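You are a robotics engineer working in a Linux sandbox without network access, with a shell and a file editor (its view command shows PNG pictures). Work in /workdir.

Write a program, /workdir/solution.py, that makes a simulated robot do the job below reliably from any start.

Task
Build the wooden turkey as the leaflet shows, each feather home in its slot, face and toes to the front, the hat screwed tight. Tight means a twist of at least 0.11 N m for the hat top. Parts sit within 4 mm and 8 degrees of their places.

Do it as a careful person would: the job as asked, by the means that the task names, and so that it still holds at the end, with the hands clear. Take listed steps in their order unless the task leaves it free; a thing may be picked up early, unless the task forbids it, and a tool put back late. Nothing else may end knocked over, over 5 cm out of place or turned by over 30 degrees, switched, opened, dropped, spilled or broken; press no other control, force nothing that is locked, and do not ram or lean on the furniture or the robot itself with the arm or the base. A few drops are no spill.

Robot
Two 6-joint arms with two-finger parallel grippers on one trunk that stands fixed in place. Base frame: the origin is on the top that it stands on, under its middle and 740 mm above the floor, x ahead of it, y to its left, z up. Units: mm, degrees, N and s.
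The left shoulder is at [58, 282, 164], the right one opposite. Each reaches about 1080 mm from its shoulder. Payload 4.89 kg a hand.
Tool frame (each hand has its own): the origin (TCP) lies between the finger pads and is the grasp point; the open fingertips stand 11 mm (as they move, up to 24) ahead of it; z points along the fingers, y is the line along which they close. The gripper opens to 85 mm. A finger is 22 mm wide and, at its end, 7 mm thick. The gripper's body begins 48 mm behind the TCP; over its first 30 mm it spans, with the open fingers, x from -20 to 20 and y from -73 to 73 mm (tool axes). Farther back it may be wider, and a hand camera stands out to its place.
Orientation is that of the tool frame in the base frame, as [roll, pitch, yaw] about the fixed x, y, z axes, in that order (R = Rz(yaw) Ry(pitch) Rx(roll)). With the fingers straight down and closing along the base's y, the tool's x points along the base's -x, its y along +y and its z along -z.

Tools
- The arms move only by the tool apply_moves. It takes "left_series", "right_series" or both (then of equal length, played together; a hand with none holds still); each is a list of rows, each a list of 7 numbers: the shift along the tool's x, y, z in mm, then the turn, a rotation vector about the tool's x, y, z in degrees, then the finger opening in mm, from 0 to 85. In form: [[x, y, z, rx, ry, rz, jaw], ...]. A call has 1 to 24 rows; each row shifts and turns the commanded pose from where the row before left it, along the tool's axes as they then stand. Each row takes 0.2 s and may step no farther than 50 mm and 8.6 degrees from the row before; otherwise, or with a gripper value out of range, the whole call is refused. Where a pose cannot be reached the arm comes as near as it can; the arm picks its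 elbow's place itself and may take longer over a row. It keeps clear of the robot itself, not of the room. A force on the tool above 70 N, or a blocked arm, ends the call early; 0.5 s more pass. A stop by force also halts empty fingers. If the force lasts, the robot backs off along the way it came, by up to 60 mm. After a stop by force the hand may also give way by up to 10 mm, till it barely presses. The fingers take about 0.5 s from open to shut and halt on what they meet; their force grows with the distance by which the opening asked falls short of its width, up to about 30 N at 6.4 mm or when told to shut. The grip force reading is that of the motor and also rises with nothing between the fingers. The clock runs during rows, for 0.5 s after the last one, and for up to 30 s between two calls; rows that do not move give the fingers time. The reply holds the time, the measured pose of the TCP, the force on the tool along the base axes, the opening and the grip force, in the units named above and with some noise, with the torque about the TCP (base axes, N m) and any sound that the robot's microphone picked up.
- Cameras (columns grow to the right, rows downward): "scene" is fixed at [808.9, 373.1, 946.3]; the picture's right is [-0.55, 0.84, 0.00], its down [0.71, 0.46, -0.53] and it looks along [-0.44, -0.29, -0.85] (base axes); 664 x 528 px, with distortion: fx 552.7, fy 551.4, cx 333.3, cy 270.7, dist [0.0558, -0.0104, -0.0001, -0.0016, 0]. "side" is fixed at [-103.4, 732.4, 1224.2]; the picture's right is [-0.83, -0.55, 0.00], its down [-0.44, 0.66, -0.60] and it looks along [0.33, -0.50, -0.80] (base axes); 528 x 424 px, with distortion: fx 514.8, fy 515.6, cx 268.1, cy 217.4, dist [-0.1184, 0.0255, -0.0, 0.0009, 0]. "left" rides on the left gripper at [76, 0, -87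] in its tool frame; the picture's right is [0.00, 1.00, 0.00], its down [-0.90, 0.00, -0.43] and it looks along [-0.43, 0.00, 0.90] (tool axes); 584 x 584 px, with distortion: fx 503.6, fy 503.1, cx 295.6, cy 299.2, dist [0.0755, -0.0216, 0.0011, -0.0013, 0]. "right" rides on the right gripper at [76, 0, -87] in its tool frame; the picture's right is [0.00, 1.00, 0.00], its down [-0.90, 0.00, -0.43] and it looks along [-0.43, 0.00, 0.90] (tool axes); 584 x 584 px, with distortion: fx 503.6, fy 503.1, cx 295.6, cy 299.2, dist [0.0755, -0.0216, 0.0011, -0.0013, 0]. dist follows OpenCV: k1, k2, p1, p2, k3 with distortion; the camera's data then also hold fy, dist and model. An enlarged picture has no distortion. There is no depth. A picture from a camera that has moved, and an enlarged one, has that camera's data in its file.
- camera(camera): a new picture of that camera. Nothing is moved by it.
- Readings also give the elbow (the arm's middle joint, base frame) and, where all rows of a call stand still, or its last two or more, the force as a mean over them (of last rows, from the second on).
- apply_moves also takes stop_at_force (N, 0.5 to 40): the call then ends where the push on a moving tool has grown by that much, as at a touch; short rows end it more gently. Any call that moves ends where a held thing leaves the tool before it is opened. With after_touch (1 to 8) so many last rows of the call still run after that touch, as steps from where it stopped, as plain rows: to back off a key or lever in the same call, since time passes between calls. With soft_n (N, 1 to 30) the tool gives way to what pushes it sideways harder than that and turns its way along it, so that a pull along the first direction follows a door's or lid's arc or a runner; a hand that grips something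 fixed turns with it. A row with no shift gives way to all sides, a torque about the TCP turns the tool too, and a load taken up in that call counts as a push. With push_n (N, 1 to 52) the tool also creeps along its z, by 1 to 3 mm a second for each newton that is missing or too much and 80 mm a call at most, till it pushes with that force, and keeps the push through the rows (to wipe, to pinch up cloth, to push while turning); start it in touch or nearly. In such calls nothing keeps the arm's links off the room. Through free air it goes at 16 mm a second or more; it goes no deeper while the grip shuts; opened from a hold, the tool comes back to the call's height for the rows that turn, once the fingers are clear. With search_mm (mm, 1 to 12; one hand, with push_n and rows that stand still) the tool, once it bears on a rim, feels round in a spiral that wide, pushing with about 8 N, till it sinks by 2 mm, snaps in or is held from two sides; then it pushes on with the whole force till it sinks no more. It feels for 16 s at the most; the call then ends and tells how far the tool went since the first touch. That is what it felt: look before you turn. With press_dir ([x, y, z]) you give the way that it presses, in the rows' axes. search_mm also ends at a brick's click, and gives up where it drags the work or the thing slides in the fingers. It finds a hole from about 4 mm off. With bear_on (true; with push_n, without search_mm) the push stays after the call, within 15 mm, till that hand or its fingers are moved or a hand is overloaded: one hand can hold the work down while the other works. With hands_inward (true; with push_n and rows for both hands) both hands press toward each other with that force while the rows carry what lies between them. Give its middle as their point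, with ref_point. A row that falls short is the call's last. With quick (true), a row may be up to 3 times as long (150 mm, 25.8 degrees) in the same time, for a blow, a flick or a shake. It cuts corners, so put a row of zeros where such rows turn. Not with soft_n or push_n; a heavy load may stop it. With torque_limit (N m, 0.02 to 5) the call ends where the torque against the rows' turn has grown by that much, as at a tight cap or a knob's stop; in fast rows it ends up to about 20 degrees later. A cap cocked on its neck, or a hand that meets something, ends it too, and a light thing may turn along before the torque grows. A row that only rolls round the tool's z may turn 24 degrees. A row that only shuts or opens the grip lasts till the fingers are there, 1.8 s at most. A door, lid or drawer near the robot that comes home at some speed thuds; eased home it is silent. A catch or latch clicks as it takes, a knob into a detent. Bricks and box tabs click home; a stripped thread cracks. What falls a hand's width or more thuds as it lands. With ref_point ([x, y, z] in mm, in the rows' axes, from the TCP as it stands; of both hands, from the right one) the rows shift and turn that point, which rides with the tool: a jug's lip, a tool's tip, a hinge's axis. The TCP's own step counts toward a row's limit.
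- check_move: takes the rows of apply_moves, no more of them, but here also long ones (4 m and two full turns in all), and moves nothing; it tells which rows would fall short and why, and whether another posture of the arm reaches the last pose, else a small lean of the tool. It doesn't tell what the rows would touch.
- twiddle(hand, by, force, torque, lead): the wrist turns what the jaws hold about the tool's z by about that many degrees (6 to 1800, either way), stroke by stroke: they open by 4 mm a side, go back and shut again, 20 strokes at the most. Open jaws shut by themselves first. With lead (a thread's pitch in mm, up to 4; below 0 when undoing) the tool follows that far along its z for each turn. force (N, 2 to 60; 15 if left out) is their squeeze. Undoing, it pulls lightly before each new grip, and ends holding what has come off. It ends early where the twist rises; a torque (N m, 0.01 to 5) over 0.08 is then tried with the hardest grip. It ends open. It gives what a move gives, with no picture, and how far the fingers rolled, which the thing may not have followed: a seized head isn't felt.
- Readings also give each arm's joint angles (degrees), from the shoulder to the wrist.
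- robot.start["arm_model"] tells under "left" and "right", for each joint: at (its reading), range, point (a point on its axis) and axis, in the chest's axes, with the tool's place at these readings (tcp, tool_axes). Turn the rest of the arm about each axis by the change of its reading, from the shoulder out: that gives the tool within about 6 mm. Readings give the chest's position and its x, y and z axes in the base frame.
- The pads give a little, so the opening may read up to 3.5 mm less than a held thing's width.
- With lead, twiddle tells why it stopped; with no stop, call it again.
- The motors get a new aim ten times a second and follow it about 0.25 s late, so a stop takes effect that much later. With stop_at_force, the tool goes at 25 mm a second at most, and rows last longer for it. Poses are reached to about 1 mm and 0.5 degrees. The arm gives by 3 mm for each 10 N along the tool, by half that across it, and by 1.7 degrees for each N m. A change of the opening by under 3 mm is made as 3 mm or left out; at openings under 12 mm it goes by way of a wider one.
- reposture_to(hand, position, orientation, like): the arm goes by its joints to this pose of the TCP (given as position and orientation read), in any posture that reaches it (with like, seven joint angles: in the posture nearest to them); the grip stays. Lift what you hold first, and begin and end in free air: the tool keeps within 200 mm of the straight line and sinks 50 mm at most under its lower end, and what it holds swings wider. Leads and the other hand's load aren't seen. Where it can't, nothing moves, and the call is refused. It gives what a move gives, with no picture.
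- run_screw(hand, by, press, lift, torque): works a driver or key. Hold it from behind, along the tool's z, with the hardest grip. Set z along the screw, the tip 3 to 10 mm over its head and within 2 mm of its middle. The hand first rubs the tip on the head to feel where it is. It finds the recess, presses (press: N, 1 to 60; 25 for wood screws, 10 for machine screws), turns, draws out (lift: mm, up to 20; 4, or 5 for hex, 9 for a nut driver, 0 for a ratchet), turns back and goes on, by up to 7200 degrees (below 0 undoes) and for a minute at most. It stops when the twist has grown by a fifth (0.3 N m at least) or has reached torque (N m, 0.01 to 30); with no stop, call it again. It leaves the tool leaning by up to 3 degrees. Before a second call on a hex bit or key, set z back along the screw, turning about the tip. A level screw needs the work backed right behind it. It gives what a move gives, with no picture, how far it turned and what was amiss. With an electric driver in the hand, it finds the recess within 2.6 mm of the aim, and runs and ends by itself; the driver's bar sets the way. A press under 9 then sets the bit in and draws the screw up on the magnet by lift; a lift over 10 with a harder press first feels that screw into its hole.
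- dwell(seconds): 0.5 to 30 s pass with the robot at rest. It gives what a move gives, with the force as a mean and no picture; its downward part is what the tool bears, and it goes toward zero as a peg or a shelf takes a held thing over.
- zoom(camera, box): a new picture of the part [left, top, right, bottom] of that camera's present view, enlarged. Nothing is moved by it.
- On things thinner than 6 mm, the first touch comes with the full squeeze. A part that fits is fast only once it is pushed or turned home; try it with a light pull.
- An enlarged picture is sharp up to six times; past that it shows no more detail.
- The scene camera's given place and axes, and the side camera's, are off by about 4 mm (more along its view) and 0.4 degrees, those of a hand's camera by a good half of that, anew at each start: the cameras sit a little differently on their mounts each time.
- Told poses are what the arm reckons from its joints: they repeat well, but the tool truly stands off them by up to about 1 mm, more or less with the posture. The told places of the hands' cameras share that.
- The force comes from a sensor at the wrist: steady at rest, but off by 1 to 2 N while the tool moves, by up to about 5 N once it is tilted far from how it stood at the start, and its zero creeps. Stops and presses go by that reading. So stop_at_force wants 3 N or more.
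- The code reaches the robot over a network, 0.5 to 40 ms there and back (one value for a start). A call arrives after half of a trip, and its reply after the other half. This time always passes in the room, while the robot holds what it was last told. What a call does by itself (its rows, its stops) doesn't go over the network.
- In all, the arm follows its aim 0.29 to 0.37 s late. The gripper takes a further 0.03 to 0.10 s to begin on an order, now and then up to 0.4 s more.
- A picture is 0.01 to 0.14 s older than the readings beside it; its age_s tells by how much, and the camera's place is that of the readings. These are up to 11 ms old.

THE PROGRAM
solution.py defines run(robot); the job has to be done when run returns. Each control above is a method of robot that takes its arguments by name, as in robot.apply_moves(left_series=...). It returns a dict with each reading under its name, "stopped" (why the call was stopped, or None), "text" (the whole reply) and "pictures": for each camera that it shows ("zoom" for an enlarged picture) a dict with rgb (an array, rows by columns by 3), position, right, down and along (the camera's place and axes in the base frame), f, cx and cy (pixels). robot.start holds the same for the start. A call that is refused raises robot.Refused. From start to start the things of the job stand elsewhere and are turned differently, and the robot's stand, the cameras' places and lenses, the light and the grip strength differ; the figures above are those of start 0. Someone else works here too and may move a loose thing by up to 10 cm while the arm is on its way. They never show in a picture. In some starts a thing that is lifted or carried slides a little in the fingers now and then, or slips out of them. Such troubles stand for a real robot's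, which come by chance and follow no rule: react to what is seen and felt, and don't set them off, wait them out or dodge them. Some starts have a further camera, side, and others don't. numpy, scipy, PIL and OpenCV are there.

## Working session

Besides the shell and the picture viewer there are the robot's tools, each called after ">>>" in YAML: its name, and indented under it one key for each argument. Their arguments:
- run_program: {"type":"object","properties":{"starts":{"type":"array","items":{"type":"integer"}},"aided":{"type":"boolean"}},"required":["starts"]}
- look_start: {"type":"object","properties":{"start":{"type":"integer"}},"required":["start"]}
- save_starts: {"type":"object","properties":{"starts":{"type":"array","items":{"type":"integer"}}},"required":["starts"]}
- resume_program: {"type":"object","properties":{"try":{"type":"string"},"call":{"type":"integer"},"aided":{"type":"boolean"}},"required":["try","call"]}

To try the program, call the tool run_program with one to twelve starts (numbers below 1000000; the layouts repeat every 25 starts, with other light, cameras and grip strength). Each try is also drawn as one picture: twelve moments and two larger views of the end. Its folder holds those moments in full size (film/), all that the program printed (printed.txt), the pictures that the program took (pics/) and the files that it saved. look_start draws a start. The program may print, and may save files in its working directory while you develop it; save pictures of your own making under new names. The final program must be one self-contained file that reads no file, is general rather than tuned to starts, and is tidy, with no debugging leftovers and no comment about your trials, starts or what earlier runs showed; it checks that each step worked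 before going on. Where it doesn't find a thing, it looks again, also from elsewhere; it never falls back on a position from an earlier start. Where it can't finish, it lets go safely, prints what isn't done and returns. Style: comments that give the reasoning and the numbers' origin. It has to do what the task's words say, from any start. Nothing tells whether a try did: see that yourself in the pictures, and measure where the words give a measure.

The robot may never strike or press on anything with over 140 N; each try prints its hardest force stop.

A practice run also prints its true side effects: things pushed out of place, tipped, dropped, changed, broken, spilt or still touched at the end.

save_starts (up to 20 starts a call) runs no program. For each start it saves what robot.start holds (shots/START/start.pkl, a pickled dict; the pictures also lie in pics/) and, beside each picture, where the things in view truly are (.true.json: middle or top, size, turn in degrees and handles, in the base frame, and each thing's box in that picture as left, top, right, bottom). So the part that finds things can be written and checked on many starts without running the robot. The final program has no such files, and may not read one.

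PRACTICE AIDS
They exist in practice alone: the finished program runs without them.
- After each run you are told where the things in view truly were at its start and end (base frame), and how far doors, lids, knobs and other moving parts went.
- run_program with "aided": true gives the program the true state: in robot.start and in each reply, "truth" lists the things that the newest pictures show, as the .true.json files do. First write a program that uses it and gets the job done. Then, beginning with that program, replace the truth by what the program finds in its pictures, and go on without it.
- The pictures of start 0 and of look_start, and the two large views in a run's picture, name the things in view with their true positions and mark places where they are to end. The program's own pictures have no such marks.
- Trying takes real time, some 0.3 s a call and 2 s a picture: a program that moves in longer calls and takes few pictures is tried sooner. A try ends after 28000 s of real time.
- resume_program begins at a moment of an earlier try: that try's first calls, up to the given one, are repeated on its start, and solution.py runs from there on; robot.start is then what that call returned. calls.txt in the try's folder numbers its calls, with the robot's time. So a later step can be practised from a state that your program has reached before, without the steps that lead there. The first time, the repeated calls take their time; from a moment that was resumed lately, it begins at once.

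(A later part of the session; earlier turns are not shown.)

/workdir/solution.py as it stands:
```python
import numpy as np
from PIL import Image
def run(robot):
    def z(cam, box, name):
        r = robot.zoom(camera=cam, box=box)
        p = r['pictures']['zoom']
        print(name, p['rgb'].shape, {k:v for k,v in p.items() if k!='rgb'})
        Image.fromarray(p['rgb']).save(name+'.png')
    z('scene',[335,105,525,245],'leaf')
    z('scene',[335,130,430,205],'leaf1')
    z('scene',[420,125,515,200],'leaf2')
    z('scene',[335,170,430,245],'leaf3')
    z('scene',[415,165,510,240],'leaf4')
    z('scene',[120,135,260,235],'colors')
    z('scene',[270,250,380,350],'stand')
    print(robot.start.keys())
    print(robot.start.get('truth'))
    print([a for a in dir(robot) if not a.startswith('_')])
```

>>> run_program:
  starts: [3]
  aided: true

```text
start 3: the program ran to its end; ended at 1 s after 7 calls; force stops 0; side effects: none; picture: runs/003_start3/film.png
truly, at the start (base frame, mm): turkey stand middle [190.0, 20.0, 81.0], turned -90.0 degrees; red feather middle [275.0, 169.0, 75.0], turned -88.0 degrees; orange feather middle [271.0, 337.0, 75.0], turned -88.0 degrees; yellow feather middle [337.0, 255.0, 75.0], turned -88.0 degrees; green feather middle [274.0, 225.0, 75.0], turned -88.0 degrees; yellow feather middle [338.0, 199.0, 75.0], turned -88.0 degrees; orange feather middle [272.0, 281.0, 75.0], turned -88.0 degrees; red feather middle [336.0, 311.0, 75.0], turned -88.0 degrees; purple feather middle [328.0, -201.0, 51.0], turned -89.0 degrees; cream feather middle [264.0, -178.0, 51.0], turned -89.0 degrees; blue feather middle [327.0, -153.0, 51.0], turned -89.0 degrees; blue feather middle [263.0, -130.0, 51.0], turned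 -89.0 degrees; cream feather middle [329.0, -249.0, 51.0], turned -89.0 degrees; purple feather middle [265.0, -226.0, 51.0], turned -89.0 degrees; orange feet middle [-5.0, 137.0, 5.0], turned -5.0 degrees; turkey body middle [194.0, -263.0, 28.0], turned 171.0 degrees
truly, at the end (base frame, mm): turkey stand middle [190.0, 20.0, 81.0], turned -90.0 degrees; red feather middle [275.0, 169.0, 75.0], turned -88.0 degrees; orange feather middle [271.0, 337.0, 75.0], turned -88.0 degrees; yellow feather middle [337.0, 255.0, 75.0], turned -88.0 degrees; green feather middle [274.0, 225.0, 75.0], turned -88.0 degrees; yellow feather middle [338.0, 199.0, 75.0], turned -88.0 degrees; orange feather middle [272.0, 281.0, 75.0], turned -88.0 degrees; red feather middle [336.0, 311.0, 75.0], turned -88.0 degrees; purple feather middle [328.0, -201.0, 51.0], turned -89.0 degrees; cream feather middle [264.0, -178.0, 51.0], turned -89.0 degrees; blue feather middle [327.0, -153.0, 51.0], turned -89.0 degrees; blue feather middle [263.0, -130.0, 51.0], turned -89.0 degrees; cream feather middle [329.0, -249.0, 51.0], turned -89.0 degrees; purple feather middle [265.0, -226.0, 51.0], turned -89.0 degrees; orange feet middle [-5.0, 137.0, 5.0], turned -5.0 degrees; turkey body middle [194.0, -263.0, 28.0], turned 171.0 degrees
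elbow', 'right_position', 'right_orientation', 'right_contact_force', 'right_torque', 'right_grip_width', 'right_gripper_force', 'right_joint angles', 'right_elbow', 'chest position', 'chest axes', 'head pan, tilt', 'truth', 'pictures', 'arm_model'])
[{'name': 'turkey stand', 'centre': [190.0, 20.0, 81.0], 'size': [220.0, 180.0, 163.0], 'yaw': -90.0, 'tilt': 0, 'foot_top_z': [0.0, 163.0]}, {'name': 'red feather', 'centre': [275.0, 169.0, 75.0], 'size': [37.0, 8.0, 135.0], 'yaw': -88.0, 'tilt': 0, 'foot_top_z': [7.0, 142.0]}, {'name': 'orange feather', 'centre': [271.0, 337.0, 75.0], 'size': [37.0, 8.0, 135.0], 'yaw': -88.0, 'tilt': 0, 'foot_top_z': [7.0, 142.0]}, {'name': 'yellow feather', 'centre': [337.0, 255.0, 75.0], 'size': [37.0, 8.0, 135.0], 'yaw': -88.0, 'tilt': 0, 'foot_top_z': [7.0, 142.0]}, {'name': 'green feather', 'centre': [274.0, 225.0, 75.0], 'size': [37.0, 8.0, 135.0], 'yaw': -88.0, 'tilt': 0, 'foot_top_z': [7.0, 142.0]}, {'name': 'yellow feather', 'centre': [338.0, 199.0, 75.0], 'size': [37.0, 8.0, 135.0], 'yaw': -88.0, 'tilt': 0, 'foot_top_z': [7.0, 142.0]}, {'name': 'orange feather', 'centre': [272.0, 281.0, 75.0], 'size': [37.0, 8.0, 135.0], 'yaw': -88.0, 'tilt': 0, 'foot_top_z': [7.0, 142.0]}, {'name': 'red feather', 'centre': [336.0, 311.0, 75.0], 'size': [37.0, 8.0, 135.0], 'yaw': -88.0, 'tilt': 0, 'foot_top_z': [7.0, 142.0]}, {'name': 'purple feather', 'centre': [328.0, -201.0, 51.0], 'size': [29.0, 8.0, 88.0], 'yaw': -89.0, 'tilt': 0, 'foot_top_z': [7.0, 95.0]}, {'name': 'cream feather', 'centre': [264.0, -178.0, 51.0], 'size': [29.0, 8.0, 88.0], 'yaw': -89.0, 'tilt': 0, 'foot_top_z': [7.0, 95.0]}, {'name': 'blue feather', 'centre': [327.0, -153.0, 51.0], 'size': [29.0, 8.0, 88.0], 'yaw': -89.0, 'tilt': 0, 'foot_top_z': [7.0, 95.0]}, {'name': 'blue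 feather', 'centre': [263.0, -130.0, 51.0], 'size': [29.0, 8.0, 88.0], 'yaw': -89.0, 'tilt': 0, 'foot_top_z': [7.0, 95.0]}, {'name': 'cream feather', 'centre': [329.0, -249.0, 51.0], 'size': [29.0, 8.0, 88.0], 'yaw': -89.0, 'tilt': 0, 'foot_top_z': [7.0, 95.0]}, {'name': 'purple feather', 'centre': [265.0, -226.0, 51.0], 'size': [29.0, 8.0, 88.0], 'yaw': -89.0, 'tilt': 0, 'foot_top_z': [7.0, 95.0]}, {'name': 'orange feet', 'centre': [-5.0, 137.0, 5.0], 'size': [58.0, 59.0, 10.0], 'yaw': -5.0, 'tilt': 0, 'foot_top_z': [0.0, 10.0]}, {'name': 'turkey body', 'centre': [194.0, -263.0, 28.0], 'size': [58.0, 58.0, 56.0], 'yaw': 171.0, 'tilt': 0, 'foot_top_z': [0.0, 56.0]}]
['Refused', 'start']
```

```bash
cd /workdir; ls -R runs/003_start3; head -c 1500 runs/003_start3/printed.txt; cat runs/003_start3/calls.txt
```

```text
runs/003_start3:
calls.txt
colors.png
film
film.png
leaf.png
leaf1.png
leaf2.png
leaf3.png
leaf4.png
pics
printed.txt
solution.py
stand.png

runs/003_start3/film:
00_0s.png
01_0s.png
02_0s.png
03_0s.png
04_0s.png
05_0s.png
06_1s.png
07_1s.png
08_1s.png
09_1s.png
10_1s.png
11_1s.png

runs/003_start3/pics:
000_left.json
000_left.png
000_right.json
000_right.png
000_scene.json
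000_scene.png
000_side.json
000_side.png
001_zoom.json
001_zoom.png
002_zoom.json
002_zoom.png
003_zoom.json
003_zoom.png
004_zoom.json
004_zoom.png
005_zoom.json
005_zoom.png
006_zoom.json
006_zoom.png
007_zoom.json
007_zoom.png
leaf (524, 664, 3) {'position': array([-9.86e+01, -7.00e-01,  8.41e+02]), 'right': array([-0.0116, -0.9999,  0.    ]), 'down': array([-0.9052,  0.0105, -0.4248]), 'along': array([ 0.4248, -0.0049, -0.9053]), 'f': 1220.7, 'cx': -6.1, 'cy': 597.1, 'age_s': 0.031}
leaf1 (524, 664, 3) {'position': array([-9.86e+01, -7.00e-01,  8.41e+02]), 'right': array([-0.0116, -0.9999,  0.    ]), 'down': array([-0.9052,  0.0105, -0.4248]), 'along': array([ 0.4248, -0.0049, -0.9053]), 'f': 2420.5, 'cx': -12.0, 'cy': 982.4, 'age_s': 0.021}
leaf2 (524, 664, 3) {'position': array([-9.86e+01, -7.00e-01,  8.41e+02]), 'right': array([-0.0116, -0.9999,  0.    ]), 'down': array([-0.9052,  0.0105, -0.4248]), 'along': array([ 0.4248, -0.0049, -0.9053]), 'f': 2423.8, 'cx': -600.2, 'cy': 1014.6, 'age_s': 0.021}
leaf3 (524, 664, 3) {'position': array([-9.86e+01, -7.00e-01,  8.41e+02]), 'right': array([-0.0116, -0.9999,  0.    ]), 'down': array([-0.9052,  0.0105, -0.4248]), 'along': array([ 0.4248, -0.0049, -0.9053]), 'f': 2413.4, 'cx': -11.6, 'cy': 703.2, 'age_s': 0.02}
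leaf4 (524, 664, 3) {'position': array([-9.86e+01, -7.00e-01,  8.41e+02]), 'right': array([-0.0116, -0.9999,  0.    ]), 'down': array([-0.9052,  0.0105, -0.4248]), 'along': array([ 0.4248, -0.0049, -0.9053]), 'f': 2413.4, 'cx': -564.3, 'cy': 736.0, 'age_s': 0.02}
colors (524, 664, 3) {'position': array([-9.86e+01, -7.00e-01,  8.41e+02]), 'right': array([-0.0116, -0.9999,  0.    ]), 'down': array([-0.9052,  0.0105, -0.4248]), 'along': array([1 0.1 s zoom
2 0.2 s zoom
3 0.4 s zoom
4 0.6 s zoom
5 0.8 s zoom
6 1.1 s zoom
7 1.3 s zoom
```

```bash
cd /workdir/runs/003_start3; python3 -c "
from PIL import Image
import numpy as np
a=[np.array(Image.open(f'leaf{i}.png')) for i in (1,2,3,4)]
Image.fromarray(np.vstack([np.hstack(a[:2]),np.hstack(a[2:])])).save('../../v/leaf.png')
a=[np.array(Image.open(f'{i}.png')) for i in ('colors','stand')]
print([x.shape for x in a])
"
```

```text
[(524, 664, 3), (524, 664, 3)]
```

View /workdir/v/leaf.png

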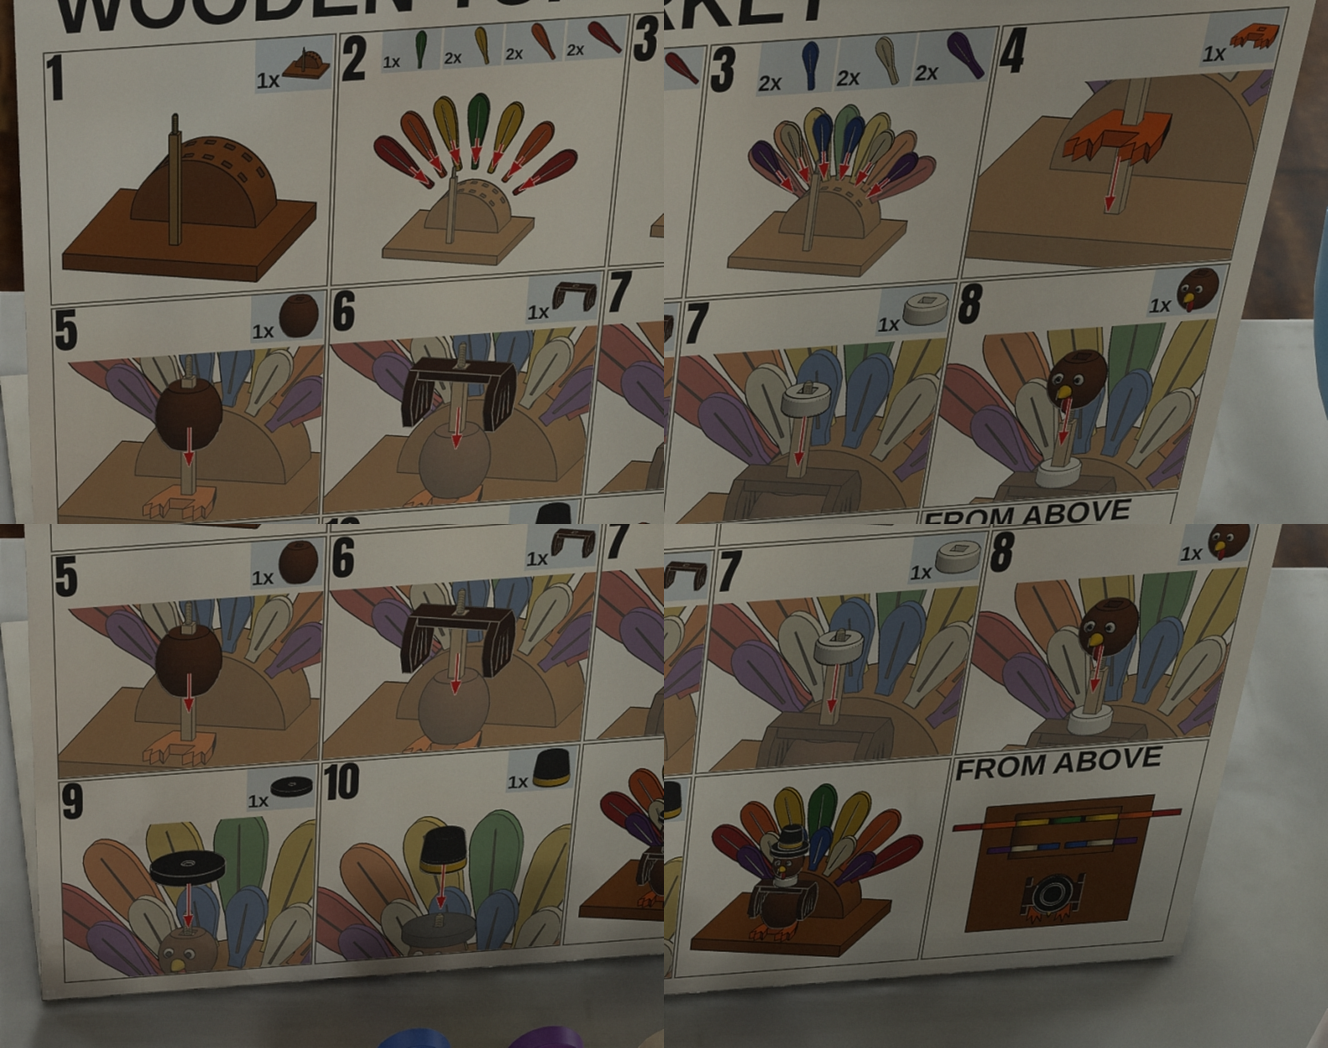

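View /workdir/runs/003_start3/colors.png

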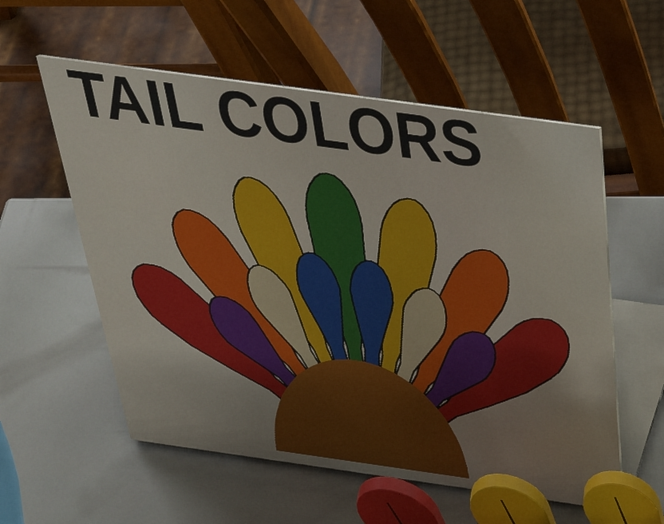

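View /workdir/runs/003_start3/stand.png

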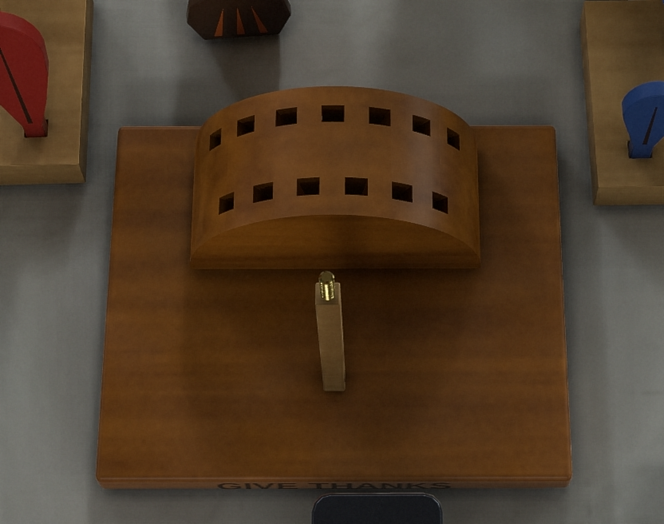

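View /workdir/runs/003_start3/film.png

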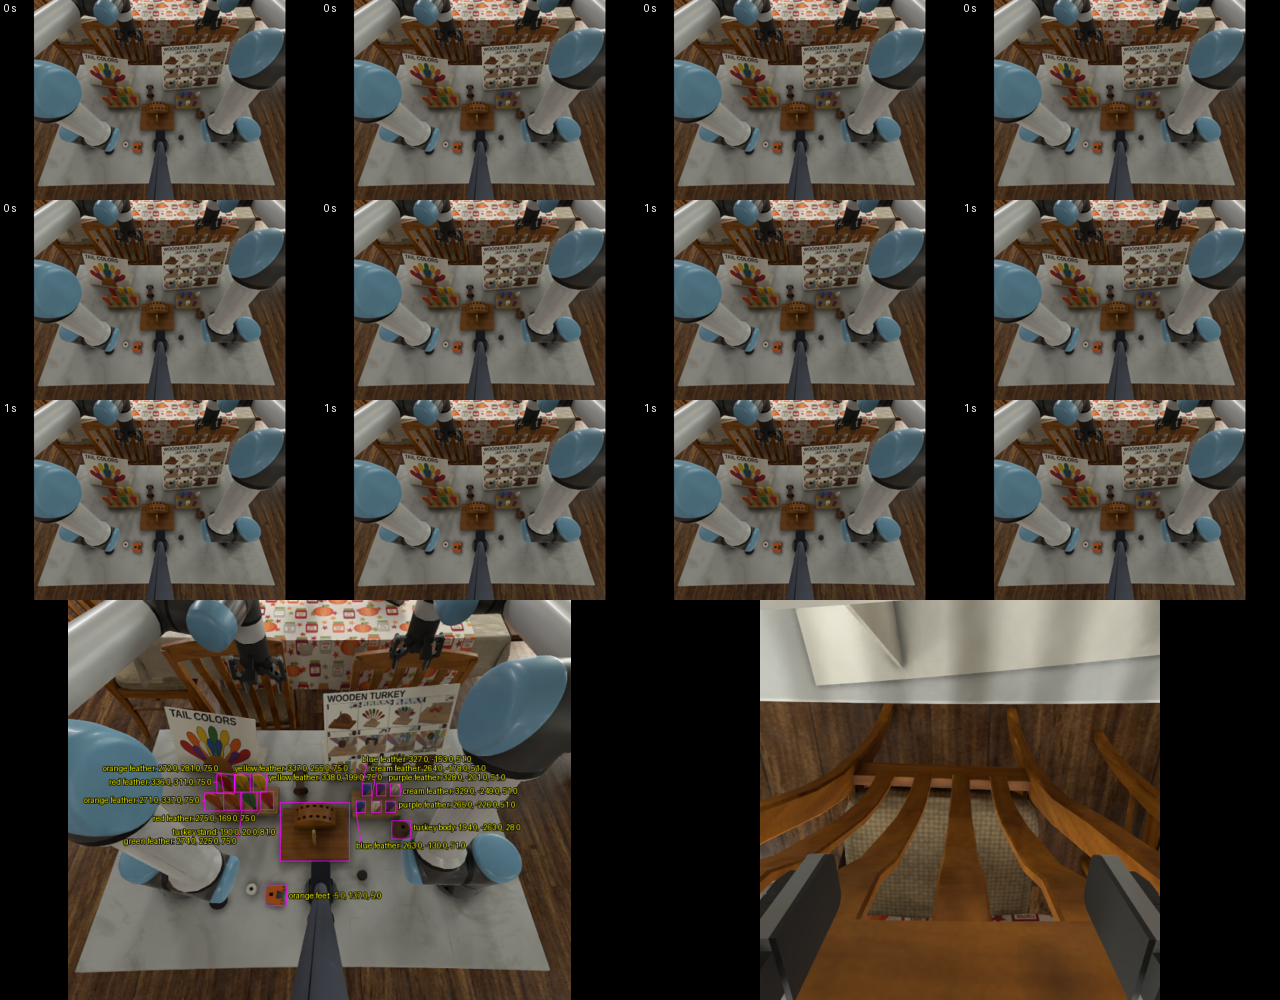

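```bash
cd /workdir; cat > lib0.py <<'EOF'
import numpy as np, pickle, time, math
from scipy.spatial.transform import Rotation as Rot
def rpy2R(o): return Rot.from_euler('xyz', o, degrees=True).as_matrix()
def R2rpy(R): return Rot.from_matrix(R).as_euler('xyz', degrees=True)
def Rz(a): return Rot.from_euler('z', a, degrees=True).as_matrix()
def Ry(a): return Rot.from_euler('y', a, degrees=True).as_matrix()
def Rx(a): return Rot.from_euler('x', a, degrees=True).as_matrix()
DOWN = np.diag([-1.,1,-1])
class B:
    def __init__(s, robot):
        s.r = robot; s.last = robot.start; s.log=[]; s.jaw={'left':85,'right':85}
    def pose(s, h): return np.array(s.last[h+'_position'],float), rpy2R(s.last[h+'_orientation'])
    def rows(s, h, p, R, jaw=None, step=45, astep=8, frm=None):
        p0,R0 = frm or s.pose(h)
        if jaw is not None: s.jaw[h]=jaw
        rv = Rot.from_matrix(R0.T@R).as_rotvec()
        n = max(1,int(math.ceil(max(np.linalg.norm(p-p0)/step, np.degrees(np.linalg.norm(rv))/astep))))
        rows=[]; Rc=R0
        for i in range(n):
            rows.append([float(v) for v in list(Rc.T@(p-p0)/n)+list(np.degrees(rv)/n)+[s.jaw[h]]])
            Rc=Rc@Rot.from_rotvec(rv/n).as_matrix()
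        return rows
    def go(s, h, p, R, jaw=None, step=45, astep=8, **kw):
        rows=s.rows(h,np.array(p,float),R,jaw,step,astep)
        while rows:
            t=time.time()
            s.last=s.r.apply_moves(**{h+'_series':rows[:24]}, **kw); rows=rows[24:]
            print('go',h,np.round(p,1),'->',s.last[h+'_position'],s.last[h+'_orientation'],s.last[h+'_joint angles'],s.last[h+'_contact_force'],s.last['stopped'],list(s.last.get('pictures',{})),'t',s.last['time'],round(time.time()-t,2))
            if s.last['stopped']: break
        return s.last
    def snap(s, cam, name, box=None):
        t=time.time()
        r = s.r.camera(camera=cam) if box is None else s.r.zoom(camera=cam, box=box)
        p = dict(r['pictures'][cam if box is None else 'zoom'])
        p['rgb']=np.array(p['rgb'])
        p['reading']={k:v for k,v in r.items() if k not in('pictures','text')}
        p['tcp']={h:(s.last[h+'_position'],s.last[h+'_orientation']) for h in ('left','right')}
        p['cam']=cam
        pickle.dump(p,open(name+'.pkl','wb'))
        print('snap',name,round(time.time()-t,2))
        return p
def look_pose(target, dist, yaw, tilt=0.):
    """tool pose whose camera looks at target from dist; tilt = camera's lean from straight down"""
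    R = Rz(yaw)@Ry(25.5-tilt)@DOWN
    along = R@np.array([-0.43,0,0.903])
    c = np.array(target,float)-dist*along
    return c-R@np.array([76,0,-87.]), R
EOF
cat lib0.py > solution.py; cat >> solution.py <<'EOF'
def run(robot):
    b=B(robot)
    r=b.go('left',[535,166,380],DOWN)
    print(r['text']); print(r.keys())
    b.go('left',[330,100,380],DOWN)
    for i,(yaw,tilt) in enumerate([(0,0),(0,25),(-90,0),(-90,25),(-150,25),(-45,25),(60,25)]):
        p,R=look_pose([210,20,60],330,yaw,tilt)
        print(robot.check_move(left_series=b.rows('left',p,R)[:24])['text'])
        b.go('left',p,R)
        b.snap('left',f'st{i}')
        if i==0: print(robot.camera(camera='left')['text'])
EOF
```

```text
(no output)
```

>>> run_program:
  starts: [3]

```text
start 3: the program ran to its end; ended at 20 s after 24 calls; force stops 0; side effects: none; picture: runs/004_start3/film.png
truly, at the start (base frame, mm): turkey stand middle [190.0, 20.0, 81.0], turned -90.0 degrees; red feather middle [275.0, 169.0, 75.0], turned -88.0 degrees; orange feather middle [271.0, 337.0, 75.0], turned -88.0 degrees; yellow feather middle [337.0, 255.0, 75.0], turned -88.0 degrees; green feather middle [274.0, 225.0, 75.0], turned -88.0 degrees; yellow feather middle [338.0, 199.0, 75.0], turned -88.0 degrees; orange feather middle [272.0, 281.0, 75.0], turned -88.0 degrees; red feather middle [336.0, 311.0, 75.0], turned -88.0 degrees; purple feather middle [328.0, -201.0, 51.0], turned -89.0 degrees; cream feather middle [264.0, -178.0, 51.0], turned -89.0 degrees; blue feather middle [327.0, -153.0, 51.0], turned -89.0 degrees; blue feather middle [263.0, -130.0, 51.0], turned -89.0 degrees; cream feather middle [329.0, -249.0, 51.0], turned -89.0 degrees; purple feather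 middle [265.0, -226.0, 51.0], turned -89.0 degrees; orange feet middle [-5.0, 137.0, 5.0], turned -5.0 degrees; turkey body middle [194.0, -263.0, 28.0], turned 171.0 degrees
truly, at the end (base frame, mm): turkey stand middle [190.0, 20.0, 81.0], turned -90.0 degrees; red feather middle [275.0, 169.0, 75.0], turned -88.0 degrees; orange feather middle [271.0, 337.0, 75.0], turned -88.0 degrees; yellow feather middle [337.0, 255.0, 75.0], turned -88.0 degrees; green feather middle [274.0, 225.0, 75.0], turned -88.0 degrees; yellow feather middle [338.0, 199.0, 75.0], turned -88.0 degrees; orange feather middle [272.0, 281.0, 75.0], turned -88.0 degrees; red feather middle [336.0, 311.0, 75.0], turned -88.0 degrees; purple feather middle [328.0, -201.0, 51.0], turned -89.0 degrees; cream feather middle [264.0, -178.0, 51.0], turned -89.0 degrees; blue feather middle [327.0, -153.0, 51.0], turned -89.0 degrees; blue feather middle [263.0, -130.0, 51.0], turned -89.0 degrees; cream feather middle [329.0, -249.0, 51.0], turned -89.0 degrees; purple feather middle [265.0, -226.0, 51.0], turned -89.0 degrees; orange feet middle [-5.0, 137.0, 5.0], turned -5.0 degrees; turkey body middle [194.0, -263.0, 28.0], turned 171.0 degrees
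13.7, 4.1, 0.0, 81.0, 85.2, 90.0, 13.7]
left_elbow: [88.0, 406.1, 588.1]
right_position: [653.3, -281.8, 272.0]
right_orientation: [-180.0, 0.0, 180.0]
right_contact_force: [-0.2, -0.1, 0.0]
right_torque: [0.02, -0.03, 0.0]
right_grip_width: 85.1
right_gripper_force: 0.0
right_joint angles: [0.4, 14.6, 0.0, 84.4, 99.0, 90.0, 0.4]
right_elbow: [167.0, -411.9, 575.1]
left joints allow a turn about the tool's z of: [180.0, -160.0]
chest position: [-0.1, -0.1, 164.1]
chest axes: [[1.0, 0.0, 0.0], [0.0, 1.0, 0.0], [0.0, 0.0, 1.0]]
head pan, tilt: [-0.7, 64.9]
dict_keys(['stopped', 'text', 'time', 'left_position', 'left_orientation', 'left_contact_force', 'left_torque', 'left_grip_width', 'left_gripper_force', 'left_joint angles', 'left_elbow', 'right_position', 'right_orientation', 'right_contact_force', 'right_torque', 'right_grip_width', 'right_gripper_force', 'right_joint angles', 'right_elbow', "left joints allow a turn about the tool's z of", 'chest position', 'chest axes', 'head pan, tilt', 'pictures'])
go left [330 100 380] -> [330.0, 99.9, 380.1] [180.0, 0.2, -180.0] [31.3, -12.7, 0.0, 96.3, 83.8, 90.1, 31.3] [0.1, 0.0, 0.6] None [] t 2.8 1.16
every row is in reach
go left [241.4  20.  278.8] -> [241.1, 20.1, 279.3] [179.9, -25.7, -179.9] [38.6, -1.1, 0.0, 99.4, 77.6, 74.3, 35.8] [-0.1, 0.2, 1.6] None [] t 4.5 1.14
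snap st0 0.71
taken
every row is in reach
go left [145.9  20.  271.6] -> [146.1, 20.2, 271.9] [-179.6, -0.5, -179.9] [58.3, -13.9, 0.0, 113.1, 99.3, 89.3, 58.4] [0.3, 0.0, 0.4] None [] t 6.1 1.13
snap st1 0.81
every row is in reach
go left [210.  -11.4 278.8] -> [210.2, -11.4, 278.4] [-179.9, -26.0, 89.9] [60.5, 8.2, 0.0, 89.1, 74.3, 102.4, -27.1] [-0.8, 0.0, 0.4] None [] t 9.2 2.33
snap st2 0.6
every row is in reach
go left [210.   84.1 271.6] -> [209.8, 83.5, 271.0] [-180.0, -0.2, 89.8] [44.8, -19.9, 0.0, 117.3, 97.2, 90.2, -45.4] [0.4, -0.4, 0.2] None [] t 10.8 1.24
snap st3 0.6
every row is in reach
go left [265.5  52.  271.6] -> [264.9, 52.5, 271.8] [180.0, -0.4, 30.2] [42.5, -11.8, 0.0, 111.6, 99.8, 90.4, -107.3] [-0.3, 0.2, 0.5] None [] t 13.2 1.76
snap st4 0.8
every row is in reach
go left [164.7  65.3 271.6] -> [165.5, 65.4, 271.2] [179.5, -0.6, 135.0] [52.5, -19.3, 0.0, 116.8, 96.8, 90.4, 7.5] [0.4, 0.2, 0.4] None [] t 16.7 2.83
snap st5 0.68
every row is in reach
go left [178.  -35.5 271.6] -> [177.1, -35.6, 272.0] [-179.9, -0.7, -119.7] [58.8, -4.9, 0.0, 105.8, 101.3, 89.4, 119.0] [0.3, 0.7, 0.6] None [] t 20.2 2.76
snap st6 0.88
```

```bash
cd /workdir; cat > mont.py <<'EOF'
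import sys,pickle,numpy as np,cv2
from PIL import Image
def load(f):
    return pickle.load(open(f,'rb'))['rgb'] if f.endswith('.pkl') else np.array(Image.open(f).convert('RGB'))
def mont(ims,out,n=3,sz=None,gamma=1.0):
    h,w=ims[0].shape[:2]
    if sz: w,h=sz,int(h*sz/w)
    ims=[cv2.resize(i,(w,h),interpolation=cv2.INTER_AREA if i.shape[1]>w else cv2.INTER_CUBIC) for i in ims]
    while len(ims)%n: ims.append(ims[0]*0)
    m=np.vstack([np.hstack(ims[k:k+n]) for k in range(0,len(ims),n)])
    if gamma!=1: m=(255*(m/255.)**gamma).astype(np.uint8)
    Image.fromarray(m).save(out)
if __name__=='__main__':
    n=int(sys.argv[2]); sz=int(sys.argv[3]); g=float(sys.argv[4])
    mont([load(f) for f in sys.argv[5:]],sys.argv[1],n,sz or None,g)
EOF
python3 mont.py v/a.png 3 0 0.8 runs/004_start3/st[0-5].pkl; head -30 runs/004_start3/printed.txt; cat runs/004_start3/calls.txt
```

```text
go left [535 166 380] -> [534.8, 166.2, 379.3] [-180.0, 0.0, -180.0] [13.7, 4.1, 0.0, 81.0, 85.2, 90.0, 13.7] [0.1, 0.0, -0.2] None [] t 1.1 0.85
time: 1.1
left_position: [534.8, 166.2, 379.3]
left_orientation: [-180.0, 0.0, -180.0]
left_contact_force: [0.1, 0.0, -0.2]
left_torque: [-0.02, 0.02, -0.01]
left_grip_width: 85.1
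left_gripper_force: 0.0
left_joint angles: [13.7, 4.1, 0.0, 81.0, 85.2, 90.0, 13.7]
left_elbow: [88.0, 406.1, 588.1]
right_position: [653.3, -281.8, 272.0]
right_orientation: [-180.0, 0.0, 180.0]
right_contact_force: [-0.2, -0.1, 0.0]
right_torque: [0.02, -0.03, 0.0]
right_grip_width: 85.1
right_gripper_force: 0.0
right_joint angles: [0.4, 14.6, 0.0, 84.4, 99.0, 90.0, 0.4]
right_elbow: [167.0, -411.9, 575.1]
left joints allow a turn about the tool's z of: [180.0, -160.0]
chest position: [-0.1, -0.1, 164.1]
chest axes: [[1.0, 0.0, 0.0], [0.0, 1.0, 0.0], [0.0, 0.0, 1.0]]
head pan, tilt: [-0.7, 64.9]
dict_keys(['stopped', 'text', 'time', 'left_position', 'left_orientation', 'left_contact_force', 'left_torque', 'left_grip_width', 'left_gripper_force', 'left_joint angles', 'left_elbow', 'right_position', 'right_orientation', 'right_contact_force', 'right_torque', 'right_grip_width', 'right_gripper_force', 'right_joint angles', 'right_elbow', "left joints allow a turn about the tool's z of", 'chest position', 'chest axes', 'head pan, tilt', 'pictures'])
go left [330 100 380] -> [330.0, 99.9, 380.1] [180.0, 0.2, -180.0] [31.3, -12.7, 0.0, 96.3, 83.8, 90.1, 31.3] [0.1, 0.0, 0.6] None [] t 2.8 1.16
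every row is in reach
go left [241.4  20.  278.8] -> [241.1, 20.1, 279.3] [179.9, -25.7, -179.9] [38.6, -1.1, 0.0, 99.4, 77.6, 74.3, 35.8] [-0.1, 0.2, 1.6] None [] t 4.5 1.14
snap st0 0.71
taken
every row is in reach
go left [145.9  20.  271.6] -> [146.1, 20.2, 271.9] [-179.6, -0.5, -179.9] [58.3, -13.9, 0.0, 113.1, 99.3, 89.3, 58.4] [0.3, 0.0, 0.4] None [] t 6.1 1.13
1 1.1 s apply_moves
2 2.8 s apply_moves
3 2.8 s check_move
4 4.5 s apply_moves
5 4.5 s camera
6 4.6 s camera
7 4.6 s check_move
8 6.1 s apply_moves
9 6.1 s camera
10 6.1 s check_move
11 9.2 s apply_moves
12 9.2 s camera
13 9.2 s check_move
14 10.8 s apply_moves
15 10.8 s camera
16 10.9 s check_move
17 13.2 s apply_moves
18 13.2 s camera
19 13.2 s check_move
20 16.7 s apply_moves
21 16.7 s camera
22 16.7 s check_move
23 20.2 s apply_moves
24 20.2 s camera
```

View /workdir/v/a.png

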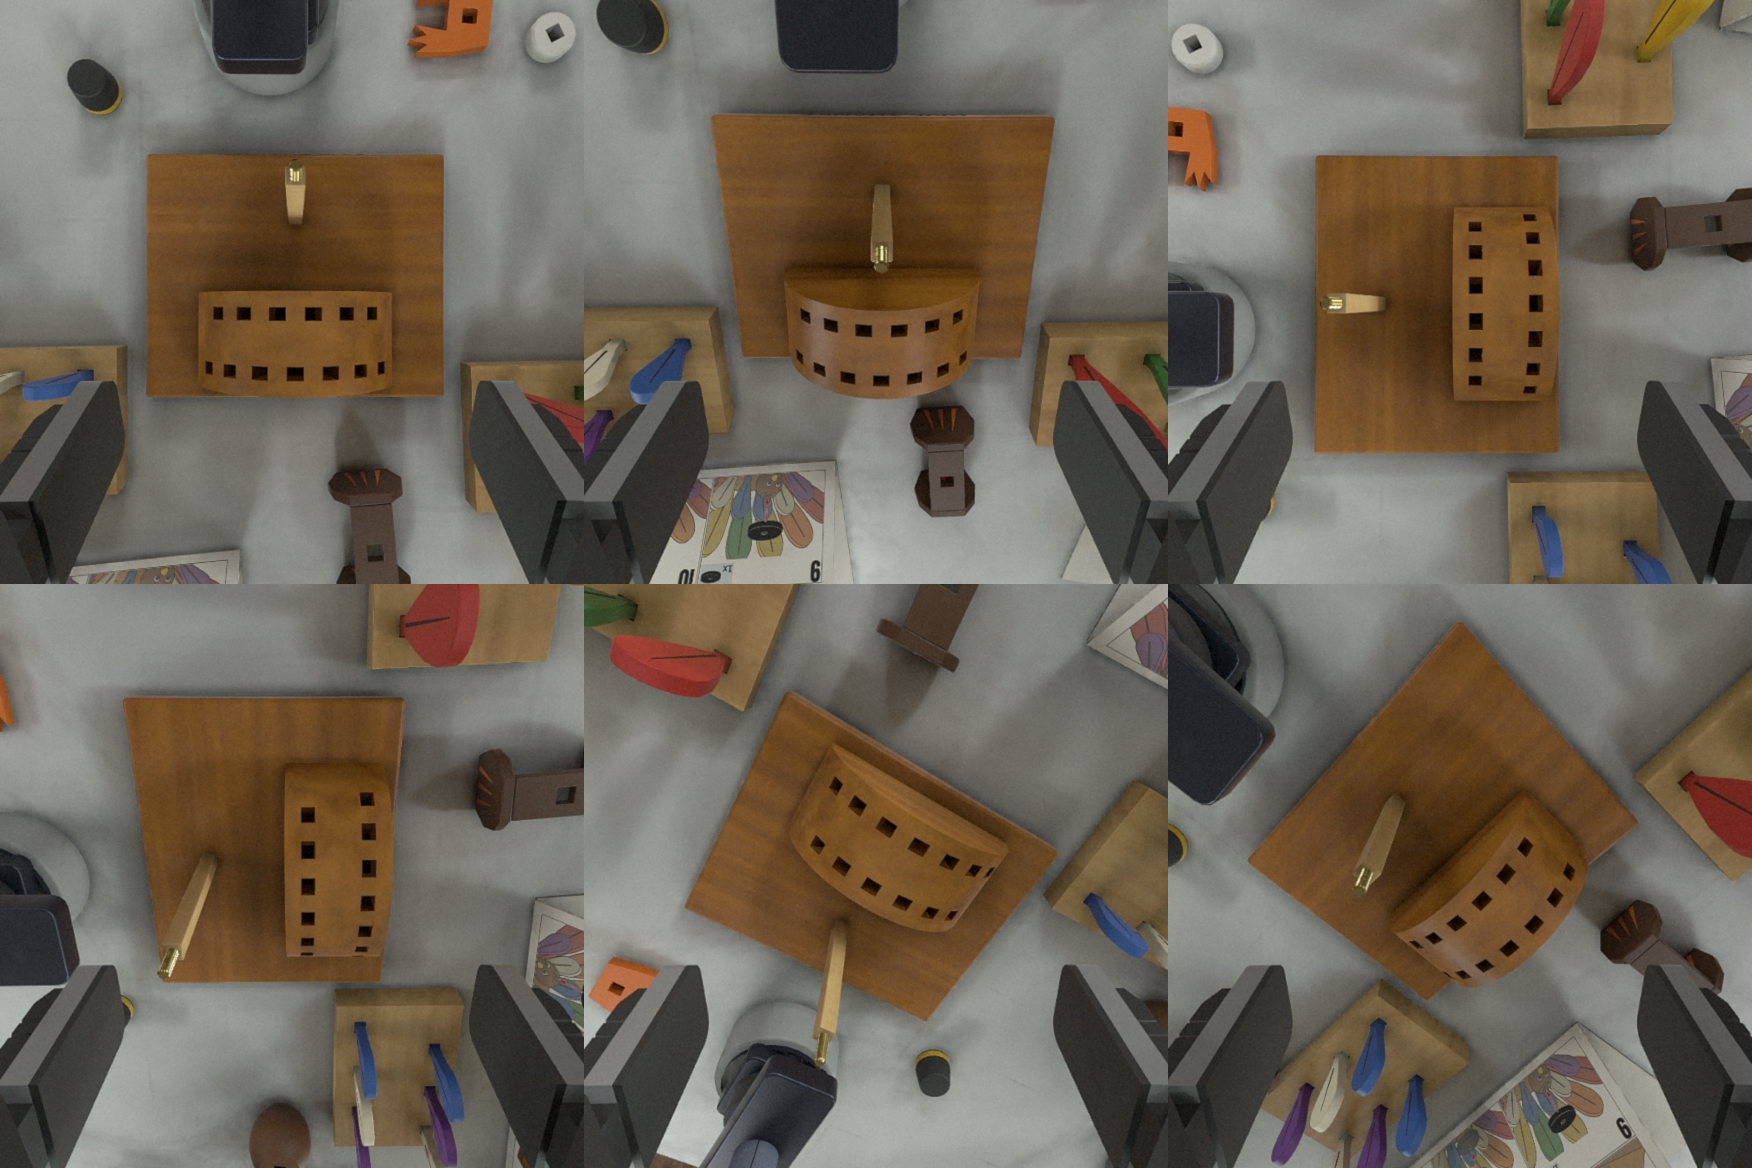

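```bash
cd /workdir; cat > kin.py <<'EOF'
import numpy as np, math
from lib0 import *
MIR=np.diag([1.,-1,1])
def fk(h,q):
    """q: 6 angles deg (q1,q2,q4,q5,q6,q7). left-arm geometry, mirrored for the right"""
    q1,q2,q3,q4,q5,q6=q
    A=Rz(-q1); base=np.array([60,420,164.])
    sh=base+A@[0,-138,0]
    U=A@Ry(q2); e0=sh+U@[0,0,425]; e1=e0+A@[0,131,0]
    F=U@Ry(q3); w0=e1+F@[0,0,392]; w1=w0+A@[0,-127,0]
    W=F@Ry(-q4); w2=w1+W@[100,0,0]
    T=W@Rx(q5-90)@Rz(q6)@DOWN
    tcp=w2+T[:,2]*242
    P=np.array([base,sh,e0,e1,w0,w1,w2,tcp])
    if h=='right': P=P@MIR; T=MIR@T@MIR
    return P,T
def q6(j): return [j[0],j[1],j[3],j[4],j[5],j[6]]
if __name__=='__main__':
    import pickle
    for i in range(13):
        s=pickle.load(open(f'shots/{i}/start.pkl','rb'))
        for h in('left','right'):
            P,T=fk(h,q6(s[h+'_joint angles']))
            print(i,h,s[h+'_joint angles'],np.round(P[-1]-s[h+'_position'],1),np.round(np.degrees(Rot.from_matrix(T.T@rpy2R(s[h+'_orientation'])).as_rotvec()),2),np.round(P[3]-s[h+'_elbow'],1), s['arm_model'][h]['point'][0], s.get('head pan, tilt'))
EOF
python3 kin.py
```

```text
0 left [0.7, 0.7, 0.0, 91.5, 92.3, 90.0, 0.8] [-0.1 -0.2  0.3] [-0.   0.1 -0. ] [ 0.3 -0.1  0.1] [60.0, 420.0, 0.0] None
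0 right [0.4, 14.6, 0.0, 84.4, 99.0, 90.0, 0.4] [-0.1  0.   0.6] [ 0. -0.  0.] [ 0.2 -0.2  0.4] [60.0, -420.0, 0.0] None
1 left [10.9, 1.8, 0.0, 96.6, 98.4, 90.0, 10.9] [ 0.2 -0.2 -0.2] [0. 0. 0.] [-0.2 -0.5 -0. ] [60.0, 420.0, 0.0] None
1 right [0.3, 14.3, 0.0, 82.2, 96.5, 90.0, 0.4] [ 0.  -0.4  0.4] [ 0.  -0.  -0.1] [ 0.  -0.4 -0.2] [60.0, -420.0, 0.0] None
2 left [31.9, 11.1, 0.0, 84.7, 95.7, 90.0, 31.8] [-0.   0.1 -0.6] [-0.05 -0.08 -0.  ] [-0.1  0.   0. ] [60.0, 420.0, 0.0] None
2 right [0.4, 14.2, 0.0, 80.9, 95.0, 90.0, 0.4] [ 0.1 -0.1 -0.6] [-0.  -0.1 -0. ] [ 0.1 -0.4  0. ] [60.0, -420.0, 0.0] None
3 left [13.7, 4.6, 0.0, 93.0, 97.6, 90.0, 13.7] [ 0.4 -0.2 -0.3] [ 0. -0. -0.] [ 0.6  0.2 -0.4] [60.0, 420.0, 0.0] [-0.7, 64.9]
3 right [0.4, 14.6, 0.0, 84.4, 99.0, 90.0, 0.4] [ 0.1 -0.1 -0.1] [ 0. -0.  0.] [ 0.1 -0.4  0.2] [60.0, -420.0, 0.0] [-0.7, 64.9]
4 left [41.2, 7.9, 0.0, 80.1, 88.0, 90.0, 41.1] [-0.2 -0.1 -0.3] [ 0.  0. -0.] [0.2 0.3 0.1] [60.0, 420.0, 0.0] [-10.1, 66.6]
4 right [-93.8, -17.9, 0.0, 111.1, 93.2, 90.0, -93.8] [-0.1 -0.   0.3] [-0. -0. -0.] [-0.3 -0.   0.4] [60.0, -420.0, 0.0] [-10.1, 66.6]
5 left [21.3, 12.4, 0.0, 78.4, 90.8, 89.9, 21.3] [-0.3  0.   0. ] [ 0.01 -0.04  0.  ] [-0.6  0.5  0.2] [60.0, 420.0, 0.0] None
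5 right [0.4, 14.6, 0.0, 84.4, 99.0, 90.0, 0.3] [ 0.2 -0.2  0.5] [ 0.   0.1 -0. ] [ 0.1 -0.4  0.5] [60.0, -420.0, 0.0] None
6 left [12.3, 10.3, 0.0, 84.9, 95.1, 90.1, 12.4] [ 0.1  0.  -0.2] [ 0.02 -0.08 -0.  ] [ 0.8 -0.   0.2] [60.0, 420.0, 0.0] [-2.6, 66.5]
6 right [0.4, 14.6, 0.0, 84.4, 98.9, 90.0, 0.4] [-0.3  0.  -0.3] [-0.  -0.1  0. ] [ 0.2 -0.3  0.4] [60.0, -420.0, 0.0] [-2.6, 66.5]
7 left [-60.3, 7.3, 0.0, 94.4, 101.7, 90.0, -60.3] [ 0.2  0.3 -0.2] [ 0.  0. -0.] [ 0.   0.7 -0.4] [60.0, 420.0, 0.0] None
7 right [22.9, 14.2, 0.0, 76.9, 91.2, 90.0, 22.9] [-0.3  0.5  0.7] [ 0.04  0.09 -0.  ] [-0.7 -0.1  0. ] [60.0, -420.0, 0.0] None
8 left [24.9, 16.5, 0.0, 74.0, 90.6, 90.0, 24.9] [0.2 0.  0.9] [-0.04  0.09 -0.  ] [-0.7 -0.2  0.4] [60.0, 420.0, 0.0] None
8 right [-30.6, -18.3, 0.0, 117.7, 99.5, 90.0, -30.6] [0.2 0.1 0.4] [ 0.05  0.09 -0.  ] [-0.2 -0.1 -0.6] [60.0, -420.0, 0.0] None
9 left [5.0, -4.3, 0.0, 102.0, 97.7, 90.0, 5.0] [-0.4 -0.3 -0.2] [ 0.  -0.1  0. ] [-0.5 -0.3 -0.1] [60.0, 420.0, 0.0] None
9 right [5.7, -3.9, 0.0, 98.2, 94.4, 90.0, 5.7] [ 0. -0. -0.] [ 0.01 -0.   -0.  ] [-0.6 -0.1  0. ] [60.0, -420.0, 0.0] None
10 left [25.1, 16.6, 0.0, 75.8, 92.6, 90.1, 25.0] [-0.2 -0.2  0.4] [ 0.01  0.02 -0.1 ] [-0.2  0.2  0.3] [60.0, 420.0, 0.0] None
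10 right [-20.1, -10.8, 0.0, 107.5, 96.7, 90.0, -20.1] [-0.1  0.4 -0.4] [ 0. -0.  0.] [-0.4 -0.2 -0.5] [60.0, -420.0, 0.0] None
11 left [-2.2, 5.6, 0.0, 92.8, 98.4, 90.0, -2.2] [ 0.2 -0.6  0.1] [0. 0. 0.] [-0.3 -0.3 -0. ] [60.0, 420.0, 0.0] None
11 right [0.4, 14.3, 0.0, 82.5, 96.8, 90.0, 0.4] [-0.2  0.5  0.3] [ 0. -0. -0.] [-0.1 -0.2  0. ] [60.0, -420.0, 0.0] None
12 left [42.7, 9.8, 0.0, 82.5, 92.2, 90.0, 42.7] [-0.4 -0.2 -0.8] [ 0.07 -0.07 -0.  ] [ 0.4 -0.4 -0.2] [60.0, 420.0, 0.0] [-8.2, 64.3]
12 right [-73.8, -11.0, 0.0, 97.2, 86.2, 90.0, -73.8] [-0.2 -0.2 -0.3] [-0.  0.  0.] [-0.1 -0.3  0.2] [60.0, -420.0, 0.0] [-8.2, 64.3]
```

```bash
cd /workdir; cat > ov.py <<'EOF'
import numpy as np, cv2, pickle
from kin import *
def proj(p,X):
    X=np.asarray(X,float).reshape(-1,3)-p['position']
    z=X@p['along']; x=X@p['right']/z; y=X@p['down']/z
    if 'dist' in p:
        k1,k2,p1,p2,k3=p['dist']; r2=x*x+y*y; g=1+k1*r2+k2*r2*r2
        x,y=x*g+2*p1*x*y+p2*(r2+2*x*x), y*g+p1*(r2+2*y*y)+2*p2*x*y
    return np.c_[p['f']*x+p['cx'],p.get('fy',p['f'])*y+p['cy']],z
def ray(p,uv):
    uv=np.asarray(uv,float).reshape(-1,1,2)
    K=np.array([[p['f'],0,p['cx']],[0,p.get('fy',p['f']),p['cy']],[0,0,1]])
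    n=cv2.undistortPoints(uv,K,np.array(p.get('dist',[0,0,0,0,0]),float)).reshape(-1,2)
    d=n[:,:1]*p['right']+n[:,1:]*p['down']+p['along']
    return d/np.linalg.norm(d,axis=1,keepdims=True)
def onz(p,uv,z):
    d=ray(p,uv); return p['position']+d*((z-p['position'][2])/d[:,2])[:,None]
def tri(obs):
    A=np.zeros((3,3)); b=np.zeros(3)
    for p,uv in obs:
        d=ray(p,uv)[0]; M=np.eye(3)-np.outer(d,d); A+=M; b+=M@p['position']
    X=np.linalg.solve(A,b)
    return X,[np.round(proj(p,X)[0][0]-uv,1) for p,uv in obs]
def drawcap(img,p,a,b,r,col,S=1):
    m=np.zeros(img.shape[:2],np.uint8)
    for t in np.linspace(0,1,30):
        uv,z=proj(p,np.array(a)*(1-t)+np.array(b)*t)
        if z[0]>r*1.2 and np.abs(uv).max()<2000: cv2.circle(m,tuple(np.round(uv[0]*S).astype(int)),int(S*p['f']*r/z[0]),255,-1)
    c,_=cv2.findContours(m,cv2.RETR_EXTERNAL,cv2.CHAIN_APPROX_NONE); cv2.drawContours(img,c,-1,col,1)
def caps(h,q):
    P,T=fk(h,q); base,sh,e0,e1,w0,w1,w2,tcp=P
    u=lambda v:v/np.linalg.norm(v)
    n=u(sh-base)
    return [(base*[1,1,0],base,66),(base,sh+n*15,62),(sh,e0,52),(e0+n*15,e1,60),(e1,w0,42),(w0,w1,42),(w1-u(w2-w1)*20,w2,42),(w2-T[:,2]*20,tcp-T[:,2]*100,42)]
if __name__=='__main__':
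    from mont import mont
    ims=[]
    for i,c in [(1,'scene'),(7,'scene'),(10,'scene'),(2,'scene')]:
        s=pickle.load(open(f'shots/{i}/start.pkl','rb')); p=s['pictures'][c]; S=1.5
        img=cv2.resize(p['rgb'],None,fx=S,fy=S)
        for h in('left','right'):
            for a,b,r in caps(h,q6(s[h+'_joint angles'])): drawcap(img,p,a,b,r,(0,255,0),S)
        drawcap(img,p,[0,0,0],[0,0,100],55,(255,0,0),S)
        drawcap(img,p,[0,0,130],[-180,0,850],20,(255,0,0),S)
        ims.append(img)
    mont(ims,'v/a.png',2,None,0.8)
EOF
python3 ov.py
```

```text
(no output)
```

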